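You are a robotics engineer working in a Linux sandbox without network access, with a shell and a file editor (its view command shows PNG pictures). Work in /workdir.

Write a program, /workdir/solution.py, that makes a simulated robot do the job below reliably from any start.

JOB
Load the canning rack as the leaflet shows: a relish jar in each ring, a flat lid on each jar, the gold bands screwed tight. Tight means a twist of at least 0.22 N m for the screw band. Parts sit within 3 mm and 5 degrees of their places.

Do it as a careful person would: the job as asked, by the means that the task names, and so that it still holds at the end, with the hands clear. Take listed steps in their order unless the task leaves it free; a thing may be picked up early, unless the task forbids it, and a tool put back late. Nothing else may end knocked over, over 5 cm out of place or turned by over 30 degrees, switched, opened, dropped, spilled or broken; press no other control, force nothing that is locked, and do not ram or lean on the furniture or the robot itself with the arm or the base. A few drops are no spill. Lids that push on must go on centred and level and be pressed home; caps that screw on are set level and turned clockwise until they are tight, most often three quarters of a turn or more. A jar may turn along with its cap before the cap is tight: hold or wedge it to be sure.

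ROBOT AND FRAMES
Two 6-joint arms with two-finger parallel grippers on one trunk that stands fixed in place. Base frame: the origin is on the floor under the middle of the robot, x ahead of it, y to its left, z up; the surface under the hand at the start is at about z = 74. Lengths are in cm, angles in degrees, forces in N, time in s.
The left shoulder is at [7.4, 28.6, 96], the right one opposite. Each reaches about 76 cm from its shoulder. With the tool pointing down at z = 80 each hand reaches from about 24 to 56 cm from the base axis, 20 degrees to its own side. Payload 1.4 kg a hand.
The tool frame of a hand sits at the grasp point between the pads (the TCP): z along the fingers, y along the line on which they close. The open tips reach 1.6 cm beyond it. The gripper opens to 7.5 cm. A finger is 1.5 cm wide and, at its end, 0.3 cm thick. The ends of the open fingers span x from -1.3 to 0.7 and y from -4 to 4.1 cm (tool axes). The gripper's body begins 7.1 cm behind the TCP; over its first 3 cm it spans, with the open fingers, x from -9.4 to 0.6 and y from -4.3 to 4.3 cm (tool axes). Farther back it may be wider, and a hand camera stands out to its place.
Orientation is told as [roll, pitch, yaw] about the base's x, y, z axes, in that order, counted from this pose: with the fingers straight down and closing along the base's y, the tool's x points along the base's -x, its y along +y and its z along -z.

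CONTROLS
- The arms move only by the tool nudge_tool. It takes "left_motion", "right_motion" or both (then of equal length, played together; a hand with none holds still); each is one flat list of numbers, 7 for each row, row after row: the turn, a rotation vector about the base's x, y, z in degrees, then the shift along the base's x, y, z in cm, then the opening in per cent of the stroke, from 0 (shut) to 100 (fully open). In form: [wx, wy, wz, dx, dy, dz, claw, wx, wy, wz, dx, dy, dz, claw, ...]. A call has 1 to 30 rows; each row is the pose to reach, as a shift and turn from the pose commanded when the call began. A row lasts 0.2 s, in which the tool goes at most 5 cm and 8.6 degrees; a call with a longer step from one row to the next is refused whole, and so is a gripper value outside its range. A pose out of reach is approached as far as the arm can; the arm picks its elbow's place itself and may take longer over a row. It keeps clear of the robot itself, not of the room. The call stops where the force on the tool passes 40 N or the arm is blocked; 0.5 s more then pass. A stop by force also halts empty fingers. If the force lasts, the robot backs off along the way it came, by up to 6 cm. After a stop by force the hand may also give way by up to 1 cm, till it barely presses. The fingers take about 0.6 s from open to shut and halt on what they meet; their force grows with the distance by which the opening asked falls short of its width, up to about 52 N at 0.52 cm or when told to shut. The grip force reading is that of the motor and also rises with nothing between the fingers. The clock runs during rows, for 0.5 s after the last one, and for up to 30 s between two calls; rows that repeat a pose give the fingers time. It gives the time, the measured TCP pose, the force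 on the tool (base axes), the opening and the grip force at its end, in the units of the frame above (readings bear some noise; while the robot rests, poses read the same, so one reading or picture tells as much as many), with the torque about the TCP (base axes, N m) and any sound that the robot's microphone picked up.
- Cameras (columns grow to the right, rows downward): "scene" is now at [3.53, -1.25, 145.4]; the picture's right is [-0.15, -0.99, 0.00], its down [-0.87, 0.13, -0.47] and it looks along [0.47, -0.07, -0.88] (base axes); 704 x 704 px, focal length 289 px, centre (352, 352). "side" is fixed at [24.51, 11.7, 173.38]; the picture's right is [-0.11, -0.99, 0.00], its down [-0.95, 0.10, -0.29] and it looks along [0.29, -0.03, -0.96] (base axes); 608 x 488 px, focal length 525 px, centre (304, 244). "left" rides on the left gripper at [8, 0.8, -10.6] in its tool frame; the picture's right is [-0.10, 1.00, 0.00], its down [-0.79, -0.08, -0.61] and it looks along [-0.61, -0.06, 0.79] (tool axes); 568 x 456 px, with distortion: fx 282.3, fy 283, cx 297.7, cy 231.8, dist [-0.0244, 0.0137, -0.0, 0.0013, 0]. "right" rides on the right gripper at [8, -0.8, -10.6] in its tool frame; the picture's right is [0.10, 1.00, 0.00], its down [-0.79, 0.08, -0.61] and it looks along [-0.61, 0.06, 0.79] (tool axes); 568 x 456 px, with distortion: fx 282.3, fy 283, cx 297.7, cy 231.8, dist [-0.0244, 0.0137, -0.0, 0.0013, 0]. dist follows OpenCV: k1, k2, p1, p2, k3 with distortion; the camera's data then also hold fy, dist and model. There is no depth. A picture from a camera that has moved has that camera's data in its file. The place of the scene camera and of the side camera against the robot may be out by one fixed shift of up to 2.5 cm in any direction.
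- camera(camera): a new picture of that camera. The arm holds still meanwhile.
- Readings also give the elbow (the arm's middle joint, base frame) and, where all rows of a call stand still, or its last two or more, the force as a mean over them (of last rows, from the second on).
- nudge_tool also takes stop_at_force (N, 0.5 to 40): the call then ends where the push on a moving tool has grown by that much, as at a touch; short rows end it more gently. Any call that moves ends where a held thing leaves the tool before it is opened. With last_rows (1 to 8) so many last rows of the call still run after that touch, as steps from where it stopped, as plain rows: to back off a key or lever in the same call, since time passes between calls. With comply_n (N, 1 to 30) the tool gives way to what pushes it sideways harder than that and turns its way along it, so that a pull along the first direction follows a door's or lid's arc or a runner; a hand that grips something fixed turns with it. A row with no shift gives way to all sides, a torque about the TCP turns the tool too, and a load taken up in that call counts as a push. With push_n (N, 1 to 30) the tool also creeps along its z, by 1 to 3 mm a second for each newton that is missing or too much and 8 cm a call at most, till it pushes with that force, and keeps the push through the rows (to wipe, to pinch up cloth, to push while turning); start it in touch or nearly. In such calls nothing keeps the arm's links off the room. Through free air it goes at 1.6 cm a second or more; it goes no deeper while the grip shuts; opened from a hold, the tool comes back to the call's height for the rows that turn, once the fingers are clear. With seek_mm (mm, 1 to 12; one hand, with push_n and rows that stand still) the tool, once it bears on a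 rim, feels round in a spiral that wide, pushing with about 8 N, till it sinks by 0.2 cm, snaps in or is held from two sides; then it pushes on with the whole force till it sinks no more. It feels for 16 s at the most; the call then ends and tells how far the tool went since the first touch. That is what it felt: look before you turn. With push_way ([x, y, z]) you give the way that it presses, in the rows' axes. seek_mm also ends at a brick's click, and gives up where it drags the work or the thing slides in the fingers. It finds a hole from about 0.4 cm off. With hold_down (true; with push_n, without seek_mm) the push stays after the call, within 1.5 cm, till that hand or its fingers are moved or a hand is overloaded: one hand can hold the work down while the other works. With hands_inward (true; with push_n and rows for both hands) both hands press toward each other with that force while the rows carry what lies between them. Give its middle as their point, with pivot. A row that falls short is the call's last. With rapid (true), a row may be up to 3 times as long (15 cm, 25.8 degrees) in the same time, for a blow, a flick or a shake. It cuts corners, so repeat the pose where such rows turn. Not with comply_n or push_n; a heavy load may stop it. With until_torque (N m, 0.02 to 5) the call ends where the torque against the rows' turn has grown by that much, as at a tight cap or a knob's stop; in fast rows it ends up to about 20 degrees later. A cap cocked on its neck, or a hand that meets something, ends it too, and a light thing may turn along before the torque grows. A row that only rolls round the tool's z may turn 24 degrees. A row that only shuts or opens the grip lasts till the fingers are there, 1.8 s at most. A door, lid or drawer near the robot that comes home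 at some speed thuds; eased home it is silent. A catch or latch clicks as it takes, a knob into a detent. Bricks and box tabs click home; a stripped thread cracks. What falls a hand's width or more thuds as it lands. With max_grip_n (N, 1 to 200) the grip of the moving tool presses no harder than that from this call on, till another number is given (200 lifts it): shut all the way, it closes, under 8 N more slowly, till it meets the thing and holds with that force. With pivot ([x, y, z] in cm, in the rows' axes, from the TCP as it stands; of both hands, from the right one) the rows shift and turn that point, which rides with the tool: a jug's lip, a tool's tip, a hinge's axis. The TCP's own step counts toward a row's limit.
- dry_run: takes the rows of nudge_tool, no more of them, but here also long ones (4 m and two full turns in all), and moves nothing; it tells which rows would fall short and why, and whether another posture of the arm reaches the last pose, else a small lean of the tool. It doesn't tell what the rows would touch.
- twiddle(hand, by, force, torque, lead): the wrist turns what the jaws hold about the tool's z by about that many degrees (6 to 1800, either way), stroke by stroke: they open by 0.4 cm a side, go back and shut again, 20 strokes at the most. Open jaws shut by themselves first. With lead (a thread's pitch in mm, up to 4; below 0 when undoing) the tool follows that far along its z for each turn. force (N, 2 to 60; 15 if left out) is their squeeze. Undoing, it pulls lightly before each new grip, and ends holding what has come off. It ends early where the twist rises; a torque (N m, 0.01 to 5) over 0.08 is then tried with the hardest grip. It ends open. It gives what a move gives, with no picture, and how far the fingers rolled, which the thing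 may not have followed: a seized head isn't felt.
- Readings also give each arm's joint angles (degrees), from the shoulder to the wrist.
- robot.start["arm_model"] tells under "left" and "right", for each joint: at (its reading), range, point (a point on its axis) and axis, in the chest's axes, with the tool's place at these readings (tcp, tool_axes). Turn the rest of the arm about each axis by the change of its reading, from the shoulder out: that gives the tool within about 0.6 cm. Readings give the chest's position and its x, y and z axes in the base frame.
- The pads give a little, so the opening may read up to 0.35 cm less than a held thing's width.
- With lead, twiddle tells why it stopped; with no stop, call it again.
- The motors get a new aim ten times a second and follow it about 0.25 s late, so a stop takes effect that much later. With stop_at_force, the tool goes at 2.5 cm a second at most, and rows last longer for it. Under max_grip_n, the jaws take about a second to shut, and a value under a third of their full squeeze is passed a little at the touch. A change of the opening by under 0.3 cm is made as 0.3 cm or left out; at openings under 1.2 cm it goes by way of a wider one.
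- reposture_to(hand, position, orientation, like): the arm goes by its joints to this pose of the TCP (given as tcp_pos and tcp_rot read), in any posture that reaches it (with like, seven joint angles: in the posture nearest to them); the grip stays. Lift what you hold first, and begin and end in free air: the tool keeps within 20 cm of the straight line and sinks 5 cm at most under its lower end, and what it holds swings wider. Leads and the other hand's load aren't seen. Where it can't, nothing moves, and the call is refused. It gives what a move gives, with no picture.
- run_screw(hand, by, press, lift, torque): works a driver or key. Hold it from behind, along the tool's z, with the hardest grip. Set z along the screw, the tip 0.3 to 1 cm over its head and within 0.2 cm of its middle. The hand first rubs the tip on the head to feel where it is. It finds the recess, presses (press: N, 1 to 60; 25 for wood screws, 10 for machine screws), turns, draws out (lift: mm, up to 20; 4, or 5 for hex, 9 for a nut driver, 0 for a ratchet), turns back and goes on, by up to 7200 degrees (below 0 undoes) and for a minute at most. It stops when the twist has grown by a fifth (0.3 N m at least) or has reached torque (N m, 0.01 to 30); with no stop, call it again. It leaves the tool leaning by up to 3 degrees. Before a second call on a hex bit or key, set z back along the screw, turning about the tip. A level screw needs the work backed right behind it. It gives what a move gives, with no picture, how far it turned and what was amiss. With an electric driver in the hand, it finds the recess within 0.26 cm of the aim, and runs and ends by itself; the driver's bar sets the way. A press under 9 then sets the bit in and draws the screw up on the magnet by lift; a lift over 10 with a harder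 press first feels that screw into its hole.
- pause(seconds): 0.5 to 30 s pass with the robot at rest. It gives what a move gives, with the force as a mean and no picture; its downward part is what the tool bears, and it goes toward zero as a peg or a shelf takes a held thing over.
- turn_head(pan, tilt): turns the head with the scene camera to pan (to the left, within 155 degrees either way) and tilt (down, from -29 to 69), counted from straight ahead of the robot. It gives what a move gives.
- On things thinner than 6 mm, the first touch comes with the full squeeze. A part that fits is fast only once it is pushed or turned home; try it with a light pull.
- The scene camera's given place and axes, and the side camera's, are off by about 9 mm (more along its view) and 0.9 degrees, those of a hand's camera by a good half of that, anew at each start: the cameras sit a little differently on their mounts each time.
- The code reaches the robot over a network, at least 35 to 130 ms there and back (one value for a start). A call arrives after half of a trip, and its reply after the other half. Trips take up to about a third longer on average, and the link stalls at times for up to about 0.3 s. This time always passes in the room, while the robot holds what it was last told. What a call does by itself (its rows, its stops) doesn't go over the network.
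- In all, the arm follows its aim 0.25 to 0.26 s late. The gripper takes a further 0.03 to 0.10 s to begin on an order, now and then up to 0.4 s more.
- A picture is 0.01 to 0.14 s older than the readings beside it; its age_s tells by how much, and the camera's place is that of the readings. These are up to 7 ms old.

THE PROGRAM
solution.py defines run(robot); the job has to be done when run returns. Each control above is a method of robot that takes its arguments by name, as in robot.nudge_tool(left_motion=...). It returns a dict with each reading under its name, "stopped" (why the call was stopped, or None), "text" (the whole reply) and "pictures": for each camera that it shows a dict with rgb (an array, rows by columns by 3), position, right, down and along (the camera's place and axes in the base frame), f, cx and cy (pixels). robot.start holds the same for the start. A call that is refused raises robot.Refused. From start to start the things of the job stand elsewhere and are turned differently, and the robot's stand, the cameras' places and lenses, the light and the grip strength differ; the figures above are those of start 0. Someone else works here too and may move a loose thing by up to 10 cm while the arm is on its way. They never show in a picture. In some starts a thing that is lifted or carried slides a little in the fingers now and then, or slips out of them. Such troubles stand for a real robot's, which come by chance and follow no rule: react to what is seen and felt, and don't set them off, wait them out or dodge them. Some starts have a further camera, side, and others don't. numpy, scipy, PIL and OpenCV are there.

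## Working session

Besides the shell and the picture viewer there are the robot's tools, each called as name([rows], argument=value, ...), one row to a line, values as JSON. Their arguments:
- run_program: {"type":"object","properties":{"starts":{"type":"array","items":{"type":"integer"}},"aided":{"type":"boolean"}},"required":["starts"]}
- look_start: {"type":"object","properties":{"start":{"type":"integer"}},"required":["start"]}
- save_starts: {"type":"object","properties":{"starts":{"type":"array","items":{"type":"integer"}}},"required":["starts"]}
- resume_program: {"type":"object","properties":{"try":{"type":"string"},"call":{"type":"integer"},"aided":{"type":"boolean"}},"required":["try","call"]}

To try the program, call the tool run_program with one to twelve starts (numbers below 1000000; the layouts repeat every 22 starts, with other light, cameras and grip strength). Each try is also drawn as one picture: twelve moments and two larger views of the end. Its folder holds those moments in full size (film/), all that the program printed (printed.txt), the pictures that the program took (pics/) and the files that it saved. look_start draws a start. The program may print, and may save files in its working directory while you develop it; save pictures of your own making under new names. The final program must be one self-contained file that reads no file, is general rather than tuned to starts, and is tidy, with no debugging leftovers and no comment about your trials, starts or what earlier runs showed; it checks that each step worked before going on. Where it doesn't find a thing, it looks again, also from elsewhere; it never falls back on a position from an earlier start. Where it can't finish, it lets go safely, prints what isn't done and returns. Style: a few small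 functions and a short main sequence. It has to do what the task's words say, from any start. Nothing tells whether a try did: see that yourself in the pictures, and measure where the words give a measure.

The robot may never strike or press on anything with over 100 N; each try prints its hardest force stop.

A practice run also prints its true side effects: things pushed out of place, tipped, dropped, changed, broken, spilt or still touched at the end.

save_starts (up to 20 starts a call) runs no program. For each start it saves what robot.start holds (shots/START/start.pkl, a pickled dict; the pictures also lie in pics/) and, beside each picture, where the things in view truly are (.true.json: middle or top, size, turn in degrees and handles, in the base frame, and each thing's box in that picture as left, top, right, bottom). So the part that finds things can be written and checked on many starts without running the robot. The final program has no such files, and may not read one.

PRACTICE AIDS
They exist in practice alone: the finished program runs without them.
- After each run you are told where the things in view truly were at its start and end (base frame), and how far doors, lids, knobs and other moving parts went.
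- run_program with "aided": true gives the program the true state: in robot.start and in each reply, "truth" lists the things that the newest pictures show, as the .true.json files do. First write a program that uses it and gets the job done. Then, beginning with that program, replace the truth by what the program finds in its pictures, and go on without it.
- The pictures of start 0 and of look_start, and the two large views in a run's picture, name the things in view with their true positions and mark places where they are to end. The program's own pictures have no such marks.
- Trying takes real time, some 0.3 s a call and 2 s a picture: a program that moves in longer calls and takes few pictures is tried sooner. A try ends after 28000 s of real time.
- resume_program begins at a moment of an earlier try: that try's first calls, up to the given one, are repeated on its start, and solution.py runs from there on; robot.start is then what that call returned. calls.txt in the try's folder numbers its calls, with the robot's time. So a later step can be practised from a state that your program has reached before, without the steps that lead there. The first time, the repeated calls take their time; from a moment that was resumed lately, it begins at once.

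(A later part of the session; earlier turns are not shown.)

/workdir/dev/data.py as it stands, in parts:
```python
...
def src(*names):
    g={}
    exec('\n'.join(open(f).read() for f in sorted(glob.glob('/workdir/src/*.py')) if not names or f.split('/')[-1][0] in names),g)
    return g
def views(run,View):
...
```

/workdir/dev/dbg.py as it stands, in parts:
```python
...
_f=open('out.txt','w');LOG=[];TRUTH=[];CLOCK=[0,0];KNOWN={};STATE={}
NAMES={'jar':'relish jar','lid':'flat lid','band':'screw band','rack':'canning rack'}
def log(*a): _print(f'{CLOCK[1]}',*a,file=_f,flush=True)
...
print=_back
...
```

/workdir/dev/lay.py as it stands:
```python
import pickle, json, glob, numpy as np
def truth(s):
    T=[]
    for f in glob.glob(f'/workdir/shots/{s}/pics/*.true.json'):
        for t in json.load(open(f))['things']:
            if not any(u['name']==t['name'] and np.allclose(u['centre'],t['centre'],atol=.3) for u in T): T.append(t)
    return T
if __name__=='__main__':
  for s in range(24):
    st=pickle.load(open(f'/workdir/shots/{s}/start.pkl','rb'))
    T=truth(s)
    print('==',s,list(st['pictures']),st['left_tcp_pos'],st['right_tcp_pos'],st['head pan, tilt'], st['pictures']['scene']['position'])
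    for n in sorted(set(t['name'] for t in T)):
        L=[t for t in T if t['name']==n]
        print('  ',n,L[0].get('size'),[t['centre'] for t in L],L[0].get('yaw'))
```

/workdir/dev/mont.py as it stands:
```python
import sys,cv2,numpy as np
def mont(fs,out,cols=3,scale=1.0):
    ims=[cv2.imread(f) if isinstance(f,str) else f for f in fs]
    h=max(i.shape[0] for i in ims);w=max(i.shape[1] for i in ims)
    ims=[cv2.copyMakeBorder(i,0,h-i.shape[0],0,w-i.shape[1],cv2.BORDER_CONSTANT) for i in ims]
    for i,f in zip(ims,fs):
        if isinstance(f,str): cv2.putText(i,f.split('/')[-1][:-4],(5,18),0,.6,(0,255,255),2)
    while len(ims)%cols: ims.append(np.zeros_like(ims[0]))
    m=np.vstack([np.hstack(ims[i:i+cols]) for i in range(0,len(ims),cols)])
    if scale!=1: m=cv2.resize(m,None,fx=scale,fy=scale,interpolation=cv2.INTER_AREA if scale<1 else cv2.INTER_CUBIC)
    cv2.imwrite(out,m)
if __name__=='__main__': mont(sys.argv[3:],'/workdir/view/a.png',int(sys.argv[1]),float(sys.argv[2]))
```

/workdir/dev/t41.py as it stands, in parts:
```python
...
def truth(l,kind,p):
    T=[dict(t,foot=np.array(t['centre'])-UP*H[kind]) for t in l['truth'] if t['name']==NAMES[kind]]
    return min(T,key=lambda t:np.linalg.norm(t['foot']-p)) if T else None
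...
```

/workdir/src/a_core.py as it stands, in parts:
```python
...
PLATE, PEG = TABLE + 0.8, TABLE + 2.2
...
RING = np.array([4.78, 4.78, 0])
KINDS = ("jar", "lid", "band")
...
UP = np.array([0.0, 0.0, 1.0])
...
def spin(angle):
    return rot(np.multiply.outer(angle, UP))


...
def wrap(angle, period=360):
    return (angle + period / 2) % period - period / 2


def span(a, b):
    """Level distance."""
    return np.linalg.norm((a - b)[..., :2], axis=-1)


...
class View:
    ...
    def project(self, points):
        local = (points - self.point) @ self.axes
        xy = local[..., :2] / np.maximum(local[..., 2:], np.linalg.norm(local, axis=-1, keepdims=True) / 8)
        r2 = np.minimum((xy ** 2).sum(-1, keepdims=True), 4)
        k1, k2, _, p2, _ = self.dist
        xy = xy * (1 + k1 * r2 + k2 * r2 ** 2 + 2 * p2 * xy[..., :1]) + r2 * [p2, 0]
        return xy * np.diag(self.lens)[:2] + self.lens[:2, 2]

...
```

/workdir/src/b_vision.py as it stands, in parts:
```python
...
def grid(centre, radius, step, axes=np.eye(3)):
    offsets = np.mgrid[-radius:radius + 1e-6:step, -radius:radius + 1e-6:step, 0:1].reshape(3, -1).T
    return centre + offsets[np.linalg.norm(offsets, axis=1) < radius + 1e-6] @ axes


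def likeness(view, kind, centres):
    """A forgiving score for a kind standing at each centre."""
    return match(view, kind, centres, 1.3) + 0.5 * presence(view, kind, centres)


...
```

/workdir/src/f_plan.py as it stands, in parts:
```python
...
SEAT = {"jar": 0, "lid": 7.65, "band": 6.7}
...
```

```bash
cd /workdir; sed -n 1,200p runs/030_start55/out.txt | grep -v "^ \|Traceback\|During\|^$" | cut -c1-200 | head -120
```

```text
26 cal [50.68 -0.14 74.8 ] -39 [1.17 1.14 2.31 1.39 0.89 0.76 1.09 0.67 0.94 1.1 ] [  7.36  -0.09 -10.8 ] [  8.38  -0.45 -11.24]
28 bench [50.68 -0.14 74.8 ] 51 head [1.43 0.46 0.  ] (array([50.5, -0.2, 74.8]), -129.0)
28 STEP [0, 0, 0, 0]
29  note#12  j(68,18)0.6 j(73,5)0.7 j(66,30)0.8 j(58,22)0.3 l(28,-21)1.3 l(27,-10)1.2 l(33,-15)1.1 l(22,-16)1.7 b(41,-20)1.1 b(37,-38)1.5 b(48,-25)1.2 b(53,-39)1.4 [4, 4, 4]
29 NEXT jar [58.07 21.75 74.  ] l p35 h-9 c0.8 ring 3
32  note#13  j(70,17)0.6 j(59,22)0.5 [4, 4, 4]
32  plan l p35 h-9 c0.8 -> l p35 h-30 c4.7
35    fit#14 jar moved [-0.14  0.02  0.1 ] s0.50 err [ 0.28 -0.18  0.11] t0
41    shut w5.83 trim[-0.01 -0.11 -0.02]
45    fit#15 jar moved [ 0.01 -0.   -0.  ] s0.53 err [ 0.21 -0.2   0.19] t0
45    sight#15 True err [ 0.26 -0.22  0.2 ] -0.5
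45    over: held [ 2.19 -0.02  4.44] target-ring [0. 0. 0.]
50    low  jar [-0.12 -0.11  3.2 ] y-50 t0 rack [50.5 -0.2] -129
53  SEATED  jar [ 0.18 -0.21  0.  ] y-50 t0 rack [50.5 -0.2] -129
53 STEP [0, 0, 0, 1]
53 NEXT jar [65.73 29.78 74.  ] l p40 h40 c1.5 ring 2
56  note#16  j(70,18)0.7 j(67,30)0.7 [3, 4, 4]
56  plan l p45 h50 c3.3 -> l p45 h-39 c4.4
59    fit#17 jar moved [-0.12 -0.52  0.24] s0.59 err [ 0.42 -0.13  0.24] t0
65    shut w5.76 trim[-0.15  0.1  -0.11]
71    fit#18 jar moved [ 0.01 -0.01 -0.  ] s0.30 err [ 0.21 -0.19 -0.36] t1
71    sight#18 True err [ 0.2  -0.19  0.16] -0.8
71    over: held [ 2.75 -0.04  4.46] target-ring [0. 0. 0.]
76    low  jar [-0.11 -0.08  4.1 ] y-117 t0 rack [50.5 -0.2] -129
79  SEATED  jar [-0.01 -0.18  0.  ] y-117 t0 rack [50.5 -0.2] -129
79 STEP [0, 0, 1, 1]
79 NEXT jar [69.67 17.88 74.02] l p45 h-11 c1.2 ring 0
82  note#19  j(70,18)0.5 [2, 4, 4]
82  plan l p45 h-11 c1.2 -> l p45 h-28 c4.6
86    fit#20 jar moved [-0.1  -0.04  0.19] s0.50 err [0.42 0.04 0.2 ] t0
92    shut w5.8 trim[-0.14  0.07 -0.35]
97    fit#21 jar moved [-0. -0.  0.] s0.49 err [ 0.27 -0.17  0.02] t0
97    sight#21 True err [ 0.22 -0.16  0.1 ] -0.5
97    over: held [ 3.03 -0.    4.04] target-ring [0. 0. 0.]
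102    low  jar [-0.09 -0.12  3.6 ] y100 t0 rack [50.5 -0.2] -129
105  SEATED  jar [ 0.11 -0.22  0.  ] y101 t0 rack [50.5 -0.2] -129
105 STEP [1, 0, 1, 1]
105 NEXT jar [72.93  4.57 74.  ] l p58 h-31 c3.8 ring 1
108  note#22  j(74,4)0.4 [1, 4, 4]
108  plan lN p68 h-31 c6.8 -> None
111    fit#23 jar moved [ 0.16 -0.2  -0.12] s0.07 err [ 6.07  0.32 -0.11] t0
111 TROUBLE the jar is not where it should be @ ['work', 'load_next', 'pick_up', 'refit']
118    sight#24 True err [0.17 0.04 0.01] -0.3
118   rings [1, 0, 1, 1] [0.45 0.15 0.15] [0.15 0.03 0.06] [0.66 0.39 0.32] [0.53 0.29 0.26]
120  note#25  j(68,4)0.5 l(28,-21)1.3 l(27,-10)1.2 l(33,-15)1.1 l(22,-16)1.7 b(41,-20)1.1 b(37,-38)1.5 b(48,-25)1.2 b(53,-39)1.4 [1, 4, 4]
122  note#26  j(68,4)0.5 l(28,-21)1.3 l(27,-10)1.3 l(33,-15)1.1 l(22,-16)1.7 b(41,-20)1.1 b(37,-38)1.5 b(48,-25)1.2 b(53,-39)1.4 [1, 4, 4]
125  note#27  j(68,4)0.5 l(27,-9)1.3 l(27,-21)1.3 l(22,-17)1.9 b(37,-38)1.5 [1, 4, 4]
125 RECOVERED [0, 0, 1, 0]
125 STEP [0, 0, 1, 0]
125 NEXT jar [67.71  4.06 74.  ] l p45 h-13 c2.8 ring 3
129  note#28  j(68,3)0.4 [1, 4, 4]
129  plan l p58 h-43 c2.1 -> None
133    fit#29 jar moved [-0.05  0.18  0.21] s0.51 err [0.32 0.02 0.21] t0
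139    shut w5.75 trim[-0.18 -0.23  0.03]
140  SETDOWN [57. 18. 74.] -13.240519915187205
145 STEP [0, 0, 1, 0]
145 NEXT jar [57. 18. 74.] l p35 h-13 c0.8 ring 3
148  note#30  j(58,18)0.3 [1, 4, 4]
148  plan l p35 h-13 c0.8 -> l p35 h-30 c4.7
151    fit#31 jar moved [-0.12 -0.02  0.07] s0.60 err [0.19 0.06 0.09] t0
157    shut w5.75 trim[-0.   -0.11  0.15]
159    lag [1.1  2.91 2.29] jar {'speed': 10, 'rest': 2}
159 TROUBLE something holds the left hand back @ ['work', 'load_next', 'seat_jar', 'bring_over', 'settle']
162  SETDOWN [57. 18. 74.] -13.240519915187205
170    sight#32 True err [0.17 0.09 0.04] 0.4
170   rings [0, 0, 1, 0] [0.44 0.13 0.16] [0.16 0.04 0.07] [0.65 0.39 0.3 ] [0.56 0.35 0.28]
172  note#33  j(57,18)0.2 l(27,-21)1.3 l(27,-10)1.2 l(33,-15)1.1 l(22,-16)1.7 b(41,-20)1.1 b(37,-38)1.6 b(48,-25)1.2 b(53,-39)1.4 [1, 4, 4]
174  note#34  l(27,-21)1.3 l(27,-10)1.2 l(33,-15)1.1 l(22,-16)1.7 b(41,-20)1.1 b(37,-38)1.6 b(48,-25)1.2 b(53,-39)1.4 [1, 4, 4]
177  note#35  j(57,18)0.2 l(27,-9)1.3 l(27,-21)1.3 l(22,-17)1.9 b(37,-38)1.5 [1, 4, 4]
177 RECOVERED [0, 0, 1, 0]
177 STEP [0, 0, 1, 0]
177 NEXT jar [56.72 17.69 74.  ] l p35 h-14 c0.8 ring 3
181  note#36  j(57,18)0.4 [1, 4, 4]
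181  plan l p35 h-14 c0.8 -> l p35 h-30 c4.5
184    fit#37 jar moved [-0.1   0.01  0.05] s0.59 err [ 0.23 -0.14  0.07] t0
190    shut w5.75 trim[-0.17 -0.02 -0.14]
192    lag [1.72 2.4  2.39] jar {'speed': 10, 'rest': 2}
192 TROUBLE something holds the left hand back @ ['work', 'load_next', 'seat_jar', 'bring_over', 'settle']
195  SETDOWN [57. 18. 74.] -13.240519915187205
203    sight#38 True err [ 0.21  0.1  -0.02] 0.3
203   rings [0, 0, 1, 0] [0.44 0.16 0.17] [0.15 0.04 0.07] [0.66 0.39 0.3 ] [0.55 0.35 0.23]
205  note#39  j(57,18)0.2 l(28,-21)1.3 l(27,-10)1.2 l(33,-15)1.1 l(22,-16)1.7 b(41,-20)1.1 b(37,-38)1.6 b(48,-25)1.2 b(53,-39)1.4 [1, 4, 4]
207  note#40  l(28,-21)1.3 l(27,-10)1.2 l(33,-15)1.1 l(22,-16)1.7 b(41,-20)1.1 b(37,-38)1.5 b(48,-25)1.2 b(53,-39)1.4 [1, 4, 4]
210  note#41  j(57,18)0.1 l(27,-21)1.3 l(27,-9)1.3 l(22,-17)2.3 b(37,-38)1.6 [1, 4, 4]
210 RECOVERED [0, 0, 1, 0]
210 STEP [0, 0, 1, 0]
210 NEXT jar [56.76 17.84 74.  ] l p35 h-13 c0.8 ring 3
214  note#42  j(57,18)0.4 [1, 4, 4]
214  plan l p35 h-13 c0.8 -> l p35 h-30 c4.8
219    fit#43 jar moved [-0.16  0.02  0.1 ] s0.61 err [ 0.18 -0.08  0.12] t0
225    shut w5.75 trim[-0.25  0.02 -0.22]
227    lag [1.61 2.71 2.2 ] jar {'speed': 10, 'rest': 2}
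227 TROUBLE something holds the left hand back @ ['work', 'load_next', 'seat_jar', 'bring_over', 'settle']
230  SETDOWN [57. 18. 74.] -13.240519915187205
238    sight#44 True err [0.22 0.03 0.01] 0.1
238   rings [0, 0, 1, 0] [0.48 0.15 0.17] [0.16 0.02 0.07] [0.67 0.39 0.32] [0.55 0.35 0.24]
240  note#45  j(57,18)0.2 l(28,-21)1.3 l(27,-10)1.2 l(33,-15)1.1 l(22,-16)1.7 b(41,-20)1.1 b(37,-38)1.6 b(48,-25)1.2 b(53,-39)1.4 [1, 4, 4]
242  note#46  l(28,-21)1.3 l(27,-10)1.2 l(33,-15)1.1 l(22,-16)1.7 b(41,-20)1.1 b(37,-38)1.6 b(48,-25)1.2 b(53,-39)1.4 [1, 4, 4]
245  note#47  j(57,18)0.2 l(27,-9)1.3 l(27,-21)1.3 l(22,-17)1.8 b(37,-38)1.5 [1, 4, 4]
245 RECOVERED [0, 0, 1, 0]
245 STEP [0, 0, 1, 0]
245 NEXT jar [56.7  17.68 74.  ] l p35 h-14 c0.8 ring 3
249  note#48  j(57,18)0.4 [1, 4, 4]
249  plan l p35 h-14 c0.8 -> l p35 h-30 c4.7
253    fit#49 jar moved [-0.15 -0.03  0.1 ] s0.62 err [ 0.19 -0.17  0.1 ] t0
259    shut w5.75 trim[-0.15  0.04 -0.15]
261    lag [1.73 2.39 2.18] jar {'speed': 10, 'rest': 2}
261 TROUBLE something holds the left hand back @ ['work', 'load_next', 'seat_jar', 'bring_over', 'settle']
<run_path>.Trouble: something holds the left hand back
SystemError: too much trouble
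262 END 0 0  jar [-0.01 -0.13  0.  ] y100 t0 rack [50.6 -0.4] -130
262 END 1 0  rack [50.6 -0.4] -130
262 END 2 1  jar [-0.09 -0.17  0.  ] y-118 t0 rack [50.6 -0.4] -130
262 END 3 0  jar [ 0.07 -0.89  0.7 ] y-144 t23 rack [50.6 -0.4] -130
262 real 521
```

View /workdir/runs/030_start55/film.png

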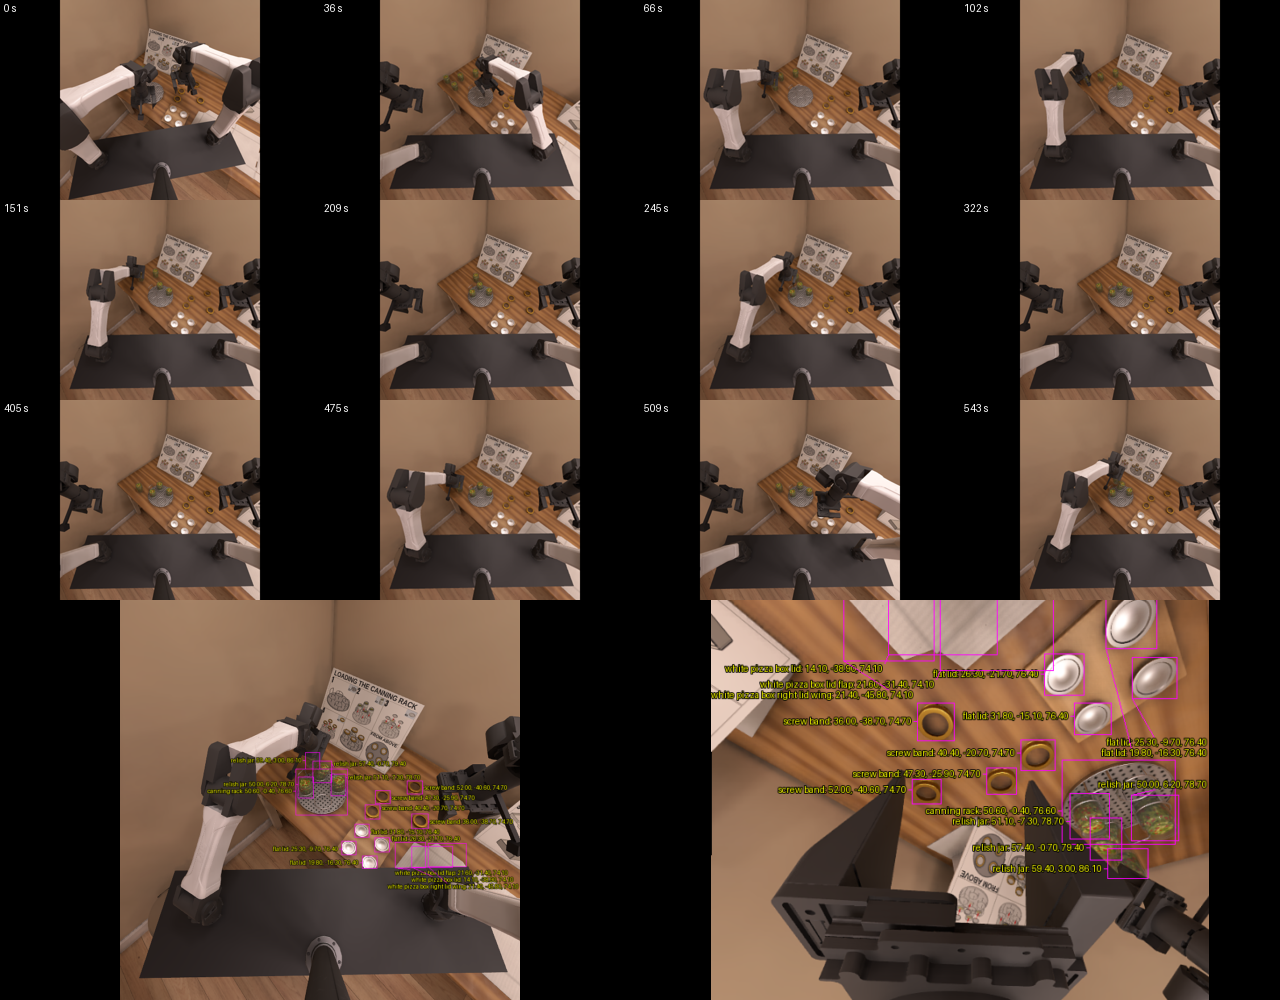

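```bash
cd /workdir; grep -v "^ \|Traceback\|During\|^$" runs/030_start47/out.txt | sed -n 1,32p | cut -c1-220; cat dev/data.py; grep -h "TROUBLE" runs/030_*/out.txt | cut -c1-100 | sort | uniq -c
```

```text
26 cal [32.01 41.15 74.8 ] 0 [1.16 1.   0.28 1.29 1.04 1.93 3.43 1.2  1.83 1.08] [  7.82   0.82 -10.47] [  7.78  -0.43 -11.02]
28 bench [32.01 41.15 74.8 ] 90 head [-0.59  0.35  0.  ] (array([32.4, 41. , 74.8]), -90.0)
28 STEP [0, 0, 0, 0]
29  note#12  j(29,58)1.3 l(28,21)0.2 l(28,13)0.2 l(21,22)1.3 l(20,13)0.6 b(38,21)0.4 b(39,11)0.3 b(49,35)0.7 b(49,8)0.6 [1, 4, 4]
31  note#13  j(29,58)1.2 j(18,41)3.7 l(28,13)0.1 l(28,22)0.1 l(21,22)1.3 l(21,14)1.3 b(49,8)0.6 b(39,10)0.3 [2, 4, 4]
34  note#14  j(29,58)1.1 l(28,21)0.2 l(28,13)0.2 l(21,22)1.3 l(20,13)0.7 b(38,21)0.4 b(49,35)0.8 b(39,11)0.3 b(49,8)0.5 [2, 4, 4]
34 NEXT jar [29.29 58.37 74.  ] l p14 h51 c0.3 ring 1
38  note#15  j(29,60)0.6 [2, 4, 4]
38  plan l p14 h52 c0.3 -> l p14 h17 c3.4
41    fit#16 jar moved [ 0.03 -0.14  0.1 ] s0.52 err [-0.5   0.08  0.1 ] t0
47    shut w5.82 trim[-0.07  0.03  0.32]
51    fit#17 jar moved [ 0. -0.  0.] s0.57 err [-0.28  0.11 -0.02] t0
51    sight#17 True err [-0.4   0.14  0.05] 0.4
51    over: held [0.85 0.02 5.31] target-ring [0. 0. 0.]
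56    low  jar [-0.12 -0.12  3.6 ] y14 t0 rack [32.4 41. ] -90
59  SEATED  jar [ 0.18 -0.02  0.  ] y13 t0 rack [32.4 41. ] -90
59 STEP [0, 1, 0, 0]
59 NEXT jar [17.92 40.84 74.  ] l p4 h2 c5.8 ring 2
62  note#18  j(20,41)2.1 [1, 4, 4]
62  plan l p14 h-2 c4.4 -> l p14 h12 c3.2
63    !! None left hand out of reach, approached as far as the arm can: row 6 (row 6: the arm would meet the robot's body; short by 0.2 cm and 3.0 degrees)
63 TROUBLE the left arm stopped: out of reach @ ['work', 'load_next', 'pick_up', 'travel', 'follow', 'send']
70    sight#19 True err [-0.44  0.31 -0.06] 0.7
70   rings [0, 1, 0, 0] [0.09 0.11 0.07] [ 0.63 -0.02  0.35] [ 0.07 -0.13 -0.02] [0.11 0.19 0.13]
72  note#20  l(28,21)0.2 l(28,13)0.2 l(21,22)1.3 l(20,13)0.7 b(38,21)0.4 b(49,35)0.7 b(39,11)0.3 b(49,8)0.5 [1, 4, 4]
74  note#21  j(18,42)3.5 l(28,13)0.1 l(28,22)0.1 l(21,22)1.3 l(21,14)1.4 b(49,8)0.5 b(39,10)0.3 [1, 4, 4]
77  note#22  l(28,22)0.2 l(28,13)0.2 l(21,22)1.3 l(20,13)0.6 b(39,10)0.3 b(49,35)0.7 b(38,21)0.4 b(49,8)0.5 [1, 4, 4]
77 RECOVERED [0, 1, 0, 0]
77 STEP [0, 1, 0, 0]
77 NEXT jar [17.94 41.57 74.  ] l p0 h4 c8.6 ring 2
81  note#23  j(20,41)1.9 [1, 4, 4]
81  plan l p14 h-3 c4.3 -> l p14 h12 c3.7
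import sys,pickle,glob,cv2,numpy as np
sys.path.insert(0,'/workdir/dev')
from mont import mont
from lay import truth
np.set_printoptions(precision=2,suppress=True,linewidth=200)
def src(*names):
    g={}
    exec('\n'.join(open(f).read() for f in sorted(glob.glob('/workdir/src/*.py')) if not names or f.split('/')[-1][0] in names),g)
    return g
def views(run,View):
    out=[]
    for l in pickle.load(open(f'/workdir/runs/{run}/log.pkl','rb')):
        if 'view' in l:
            v=View.__new__(View);v.__dict__.update(l['view'])
            if not isinstance(v.rgb,np.ndarray): v.rgb=cv2.imdecode(np.frombuffer(v.rgb,np.uint8),1)
            v.rgb=v.rgb.astype(np.float32);l=dict(l,view=v);out.append(l)
    return out
      2     if STATE['n']>MAX_TROUBLE: raise SystemError('too much trouble')
      1 101 TROUBLE the left arm stopped: out of reach @ ['work', 'load_next', 'pick_up', 'travel', 'follow'
      1 111 TROUBLE the jar is not where it should be @ ['work', 'load_next', 'pick_up', 'refit']
      1 120 TROUBLE the left arm stopped: out of reach @ ['work', 'load_next', 'pick_up', 'travel', 'follow'
      1 139 TROUBLE the left arm stopped: out of reach @ ['work', 'load_next', 'pick_up', 'travel', 'follow'
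      1 159 TROUBLE something holds the left hand back @ ['work', 'load_next', 'seat_jar', 'bring_over', 'se
      1 192 TROUBLE something holds the left hand back @ ['work', 'load_next', 'seat_jar', 'bring_over', 'se
      1 227 TROUBLE something holds the left hand back @ ['work', 'load_next', 'seat_jar', 'bring_over', 'se
      1 261 TROUBLE something holds the left hand back @ ['work', 'load_next', 'seat_jar', 'bring_over', 'se
      1 63 TROUBLE the left arm stopped: out of reach @ ['work', 'load_next', 'pick_up', 'travel', 'follow',
      1 82 TROUBLE the left arm stopped: out of reach @ ['work', 'load_next', 'pick_up', 'travel', 'follow',
```

View /workdir/runs/030_start47/film.png

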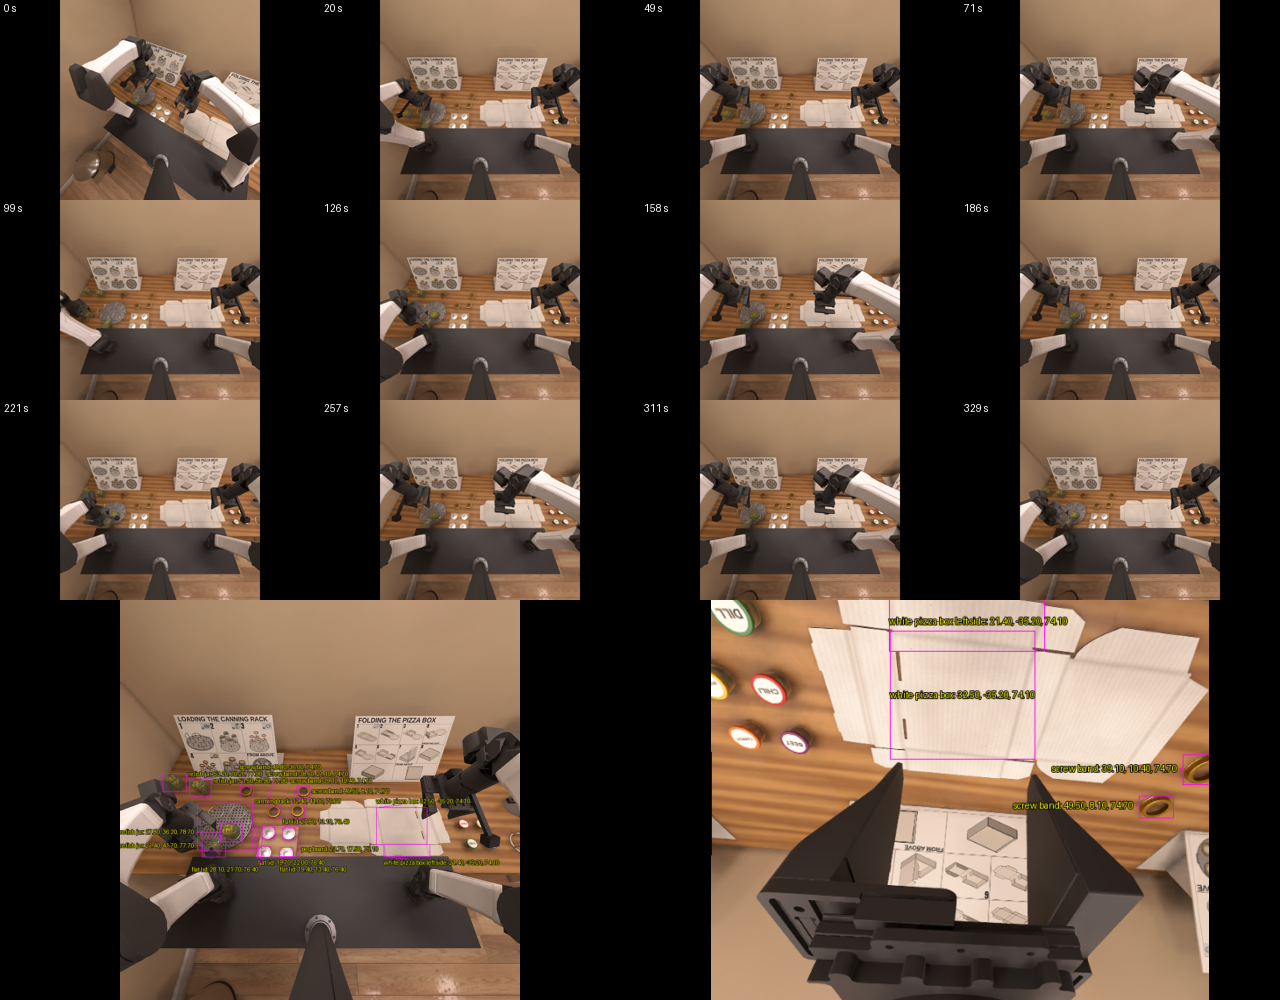

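```bash
cd /workdir/dev; python3 - <<'E'
from data import *
globals().update(src())
L=views('030_start47',View)
for s in (3,25):
    print(s,[ (t['centre'],t['tilt'],t['yaw']) for t in truth(s) if t['name']=='relish jar'])
print([(t['centre'],t['tilt']) for t in L[18]['truth'] if t['name']=='relish jar'])
ims=[L[i]['view'].rgb.astype(np.uint8) for i in (18,19,3,1)]
cv2.imwrite('../view/a.png',np.vstack([np.hstack(ims[:2]),np.hstack(ims[2:])])[...,::-1])
E
```

```text
3 [([29.4, 59.5, 77.9], 0, 49.0), ([50.5, 56.9, 77.9], 0, 121.0), ([21.5, 41.7, 77.8], 74, -102.0), ([53.1, 70.2, 77.9], 0, -21.0)]
25 [([29.4, 59.5, 77.9], 0, 49.0), ([50.5, 56.9, 77.9], 0, 121.0), ([21.5, 41.7, 77.8], 74, -102.0), ([53.1, 70.2, 77.9], 0, -21.0)]
[([27.8, 36.2, 78.7], 0), ([50.5, 56.9, 77.9], 0), ([21.4, 41.7, 77.7], 75), ([53.2, 70.2, 77.9], 0)]
```

View /workdir/view/a.png

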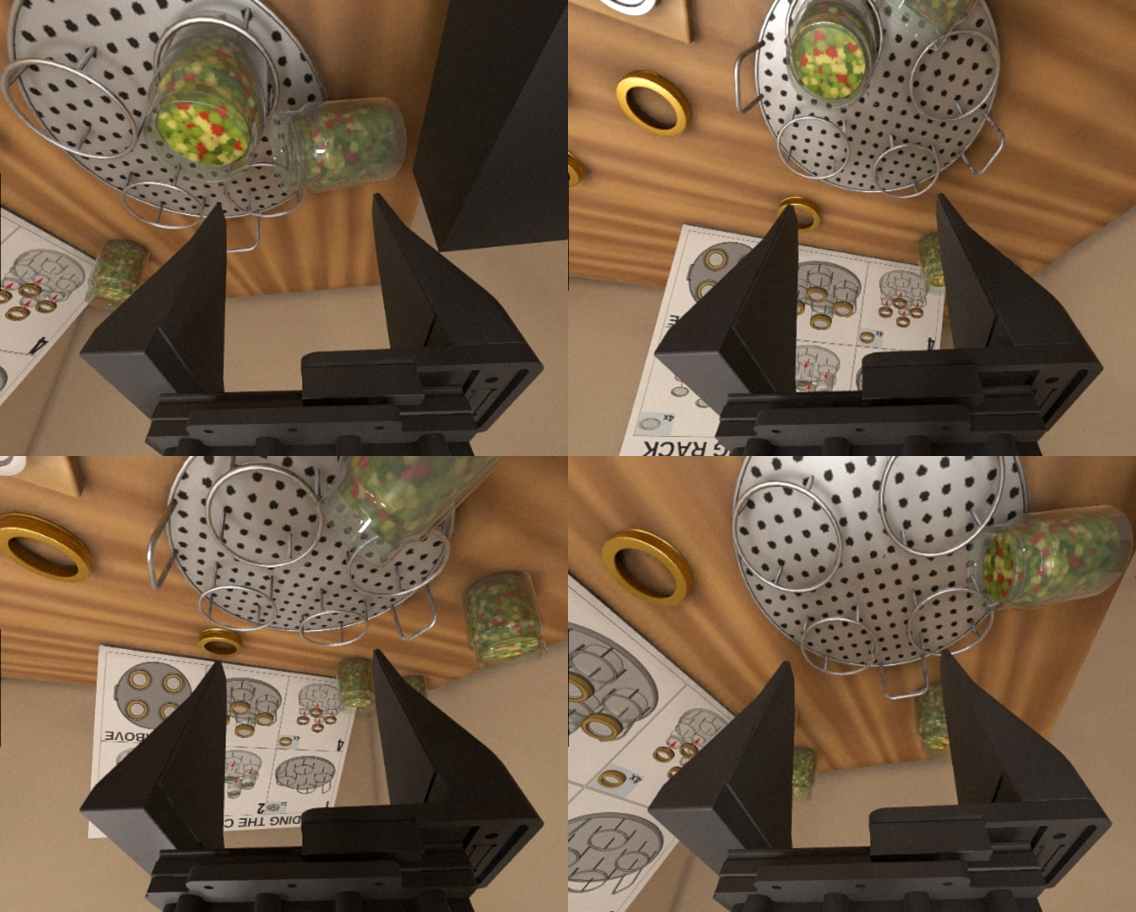

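```bash
cd /workdir/dev; cat t47.py; ls -d ../runs/02[5-9]* ../runs/030* | wc -l; python3 - <<'E'
from data import *
globals().update(src())
NAMES={'jar':'relish jar','lid':'flat lid','band':'screw band','rack':'canning rack'}
import collections
R=collections.defaultdict(list)
for f in sorted(glob.glob('../runs/02[5-8]*/log.pkl')+glob.glob('../runs/030*/log.pkl')):
    for l in views(f.split('/')[-2],View):
        if not l.get('rack') or l['tag']=='scene' or l.get('load'): continue
        v=l['view'];c,yaw,held=l['rack']
        T=l['truth'];r=[t for t in T if t['name']=='canning rack']
        if not r: continue
        r=r[0];tc=np.array([*r['centre'][:2],PLATE]);ty=yaw+wrap(r['yaw']-yaw,90)
        for i in range(4):
            p=c+spin(yaw+90*i)@RING;tp=tc+spin(ty+90*i)@RING
            top=p+UP*7.8;d=top-v.point;ang=np.degrees(np.arctan2(np.hypot(*d[:2]),-d[2]));px=v.project(top)
            if ang>42 or not(60<px[0]<500 and 45<px[1]<190) or -d[2]<9: continue
            st=0
            for k,kind in enumerate(KINDS):
                if any(t['name']==NAMES[kind] and span(np.array(t['centre']),tp)<1.2 and t['centre'][2]<85 for t in T): st=k+1
            R[st].append([likeness(v,k,grid(p+UP*SEAT[k],.8,.2)).max() for k in KINDS]+[ang,-d[2]])
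for st in sorted(R):
    a=np.array(R[st]);print(st,len(a));print(np.percentile(a,[0,3,50,97,100],axis=0))
E
```

```text
from t41 import *
R=collections.defaultdict(list)
for r in ['026_start0','026_start6','026_start7','026_start9','028_start7']:
    for i,l in enumerate(views(r,View)):
        w=anchored(l) if l['tag']!='scene' else None
        if not w or l.get('load'): continue
        c=truth(l,'rack',UP);C=c['foot']
        for k in range(4):
            p=C+spin(c['yaw']+90*k)@RING;u=w.project(p+UP*8)
            if not(40<u[0]<530 and 20<u[1]<200 and w.shows(p)) or w.point[2]<94: continue
            st=[bool((t:=truth(l,q,p+UP*SEAT[q])) and np.linalg.norm(t['foot']-p-UP*SEAT[q])<1) for q in KINDS]
            R[sum(st)].append([likeness(w,q,grid(p+UP*SEAT[q],.8,.2)).max() for q in KINDS])
for k in sorted(R): print(k,len(R[k]),'min',np.min(R[k],0),'max',np.max(R[k],0))
31
0 10
[[ 0.07 -0.14 -0.02 32.02 18.18]
 [ 0.07 -0.13 -0.02 32.05 18.18]
 [ 0.1   0.04  0.07 32.7  18.35]
 [ 0.16  0.12  0.08 41.65 18.64]
 [ 0.16  0.12  0.08 41.73 18.64]]
1 25
[[ 0.45 -0.03  0.24 20.31 10.58]
 [ 0.46 -0.02  0.24 20.44 10.74]
 [ 0.63  0.21  0.3  35.85 18.22]
 [ 0.7   0.39  0.37 40.99 18.51]
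 [ 0.7   0.39  0.37 41.46 18.64]]
2 13
[[ 0.24  0.53  0.27 25.23 12.88]
 [ 0.29  0.55  0.29 25.34 13.79]
 [ 0.44  0.68  0.36 33.18 15.56]
 [ 0.55  0.87  0.39 39.89 15.72]
 [ 0.56  0.88  0.39 39.94 15.76]]
3 16
[[ 0.25  0.27  0.5  24.47 10.32]
 [ 0.26  0.28  0.51 24.47 10.32]
 [ 0.42  0.53  0.85 37.21 13.19]
 [ 0.62  0.7   1.09 40.85 18.27]
 [ 0.62  0.73  1.1  41.52 18.27]]
```

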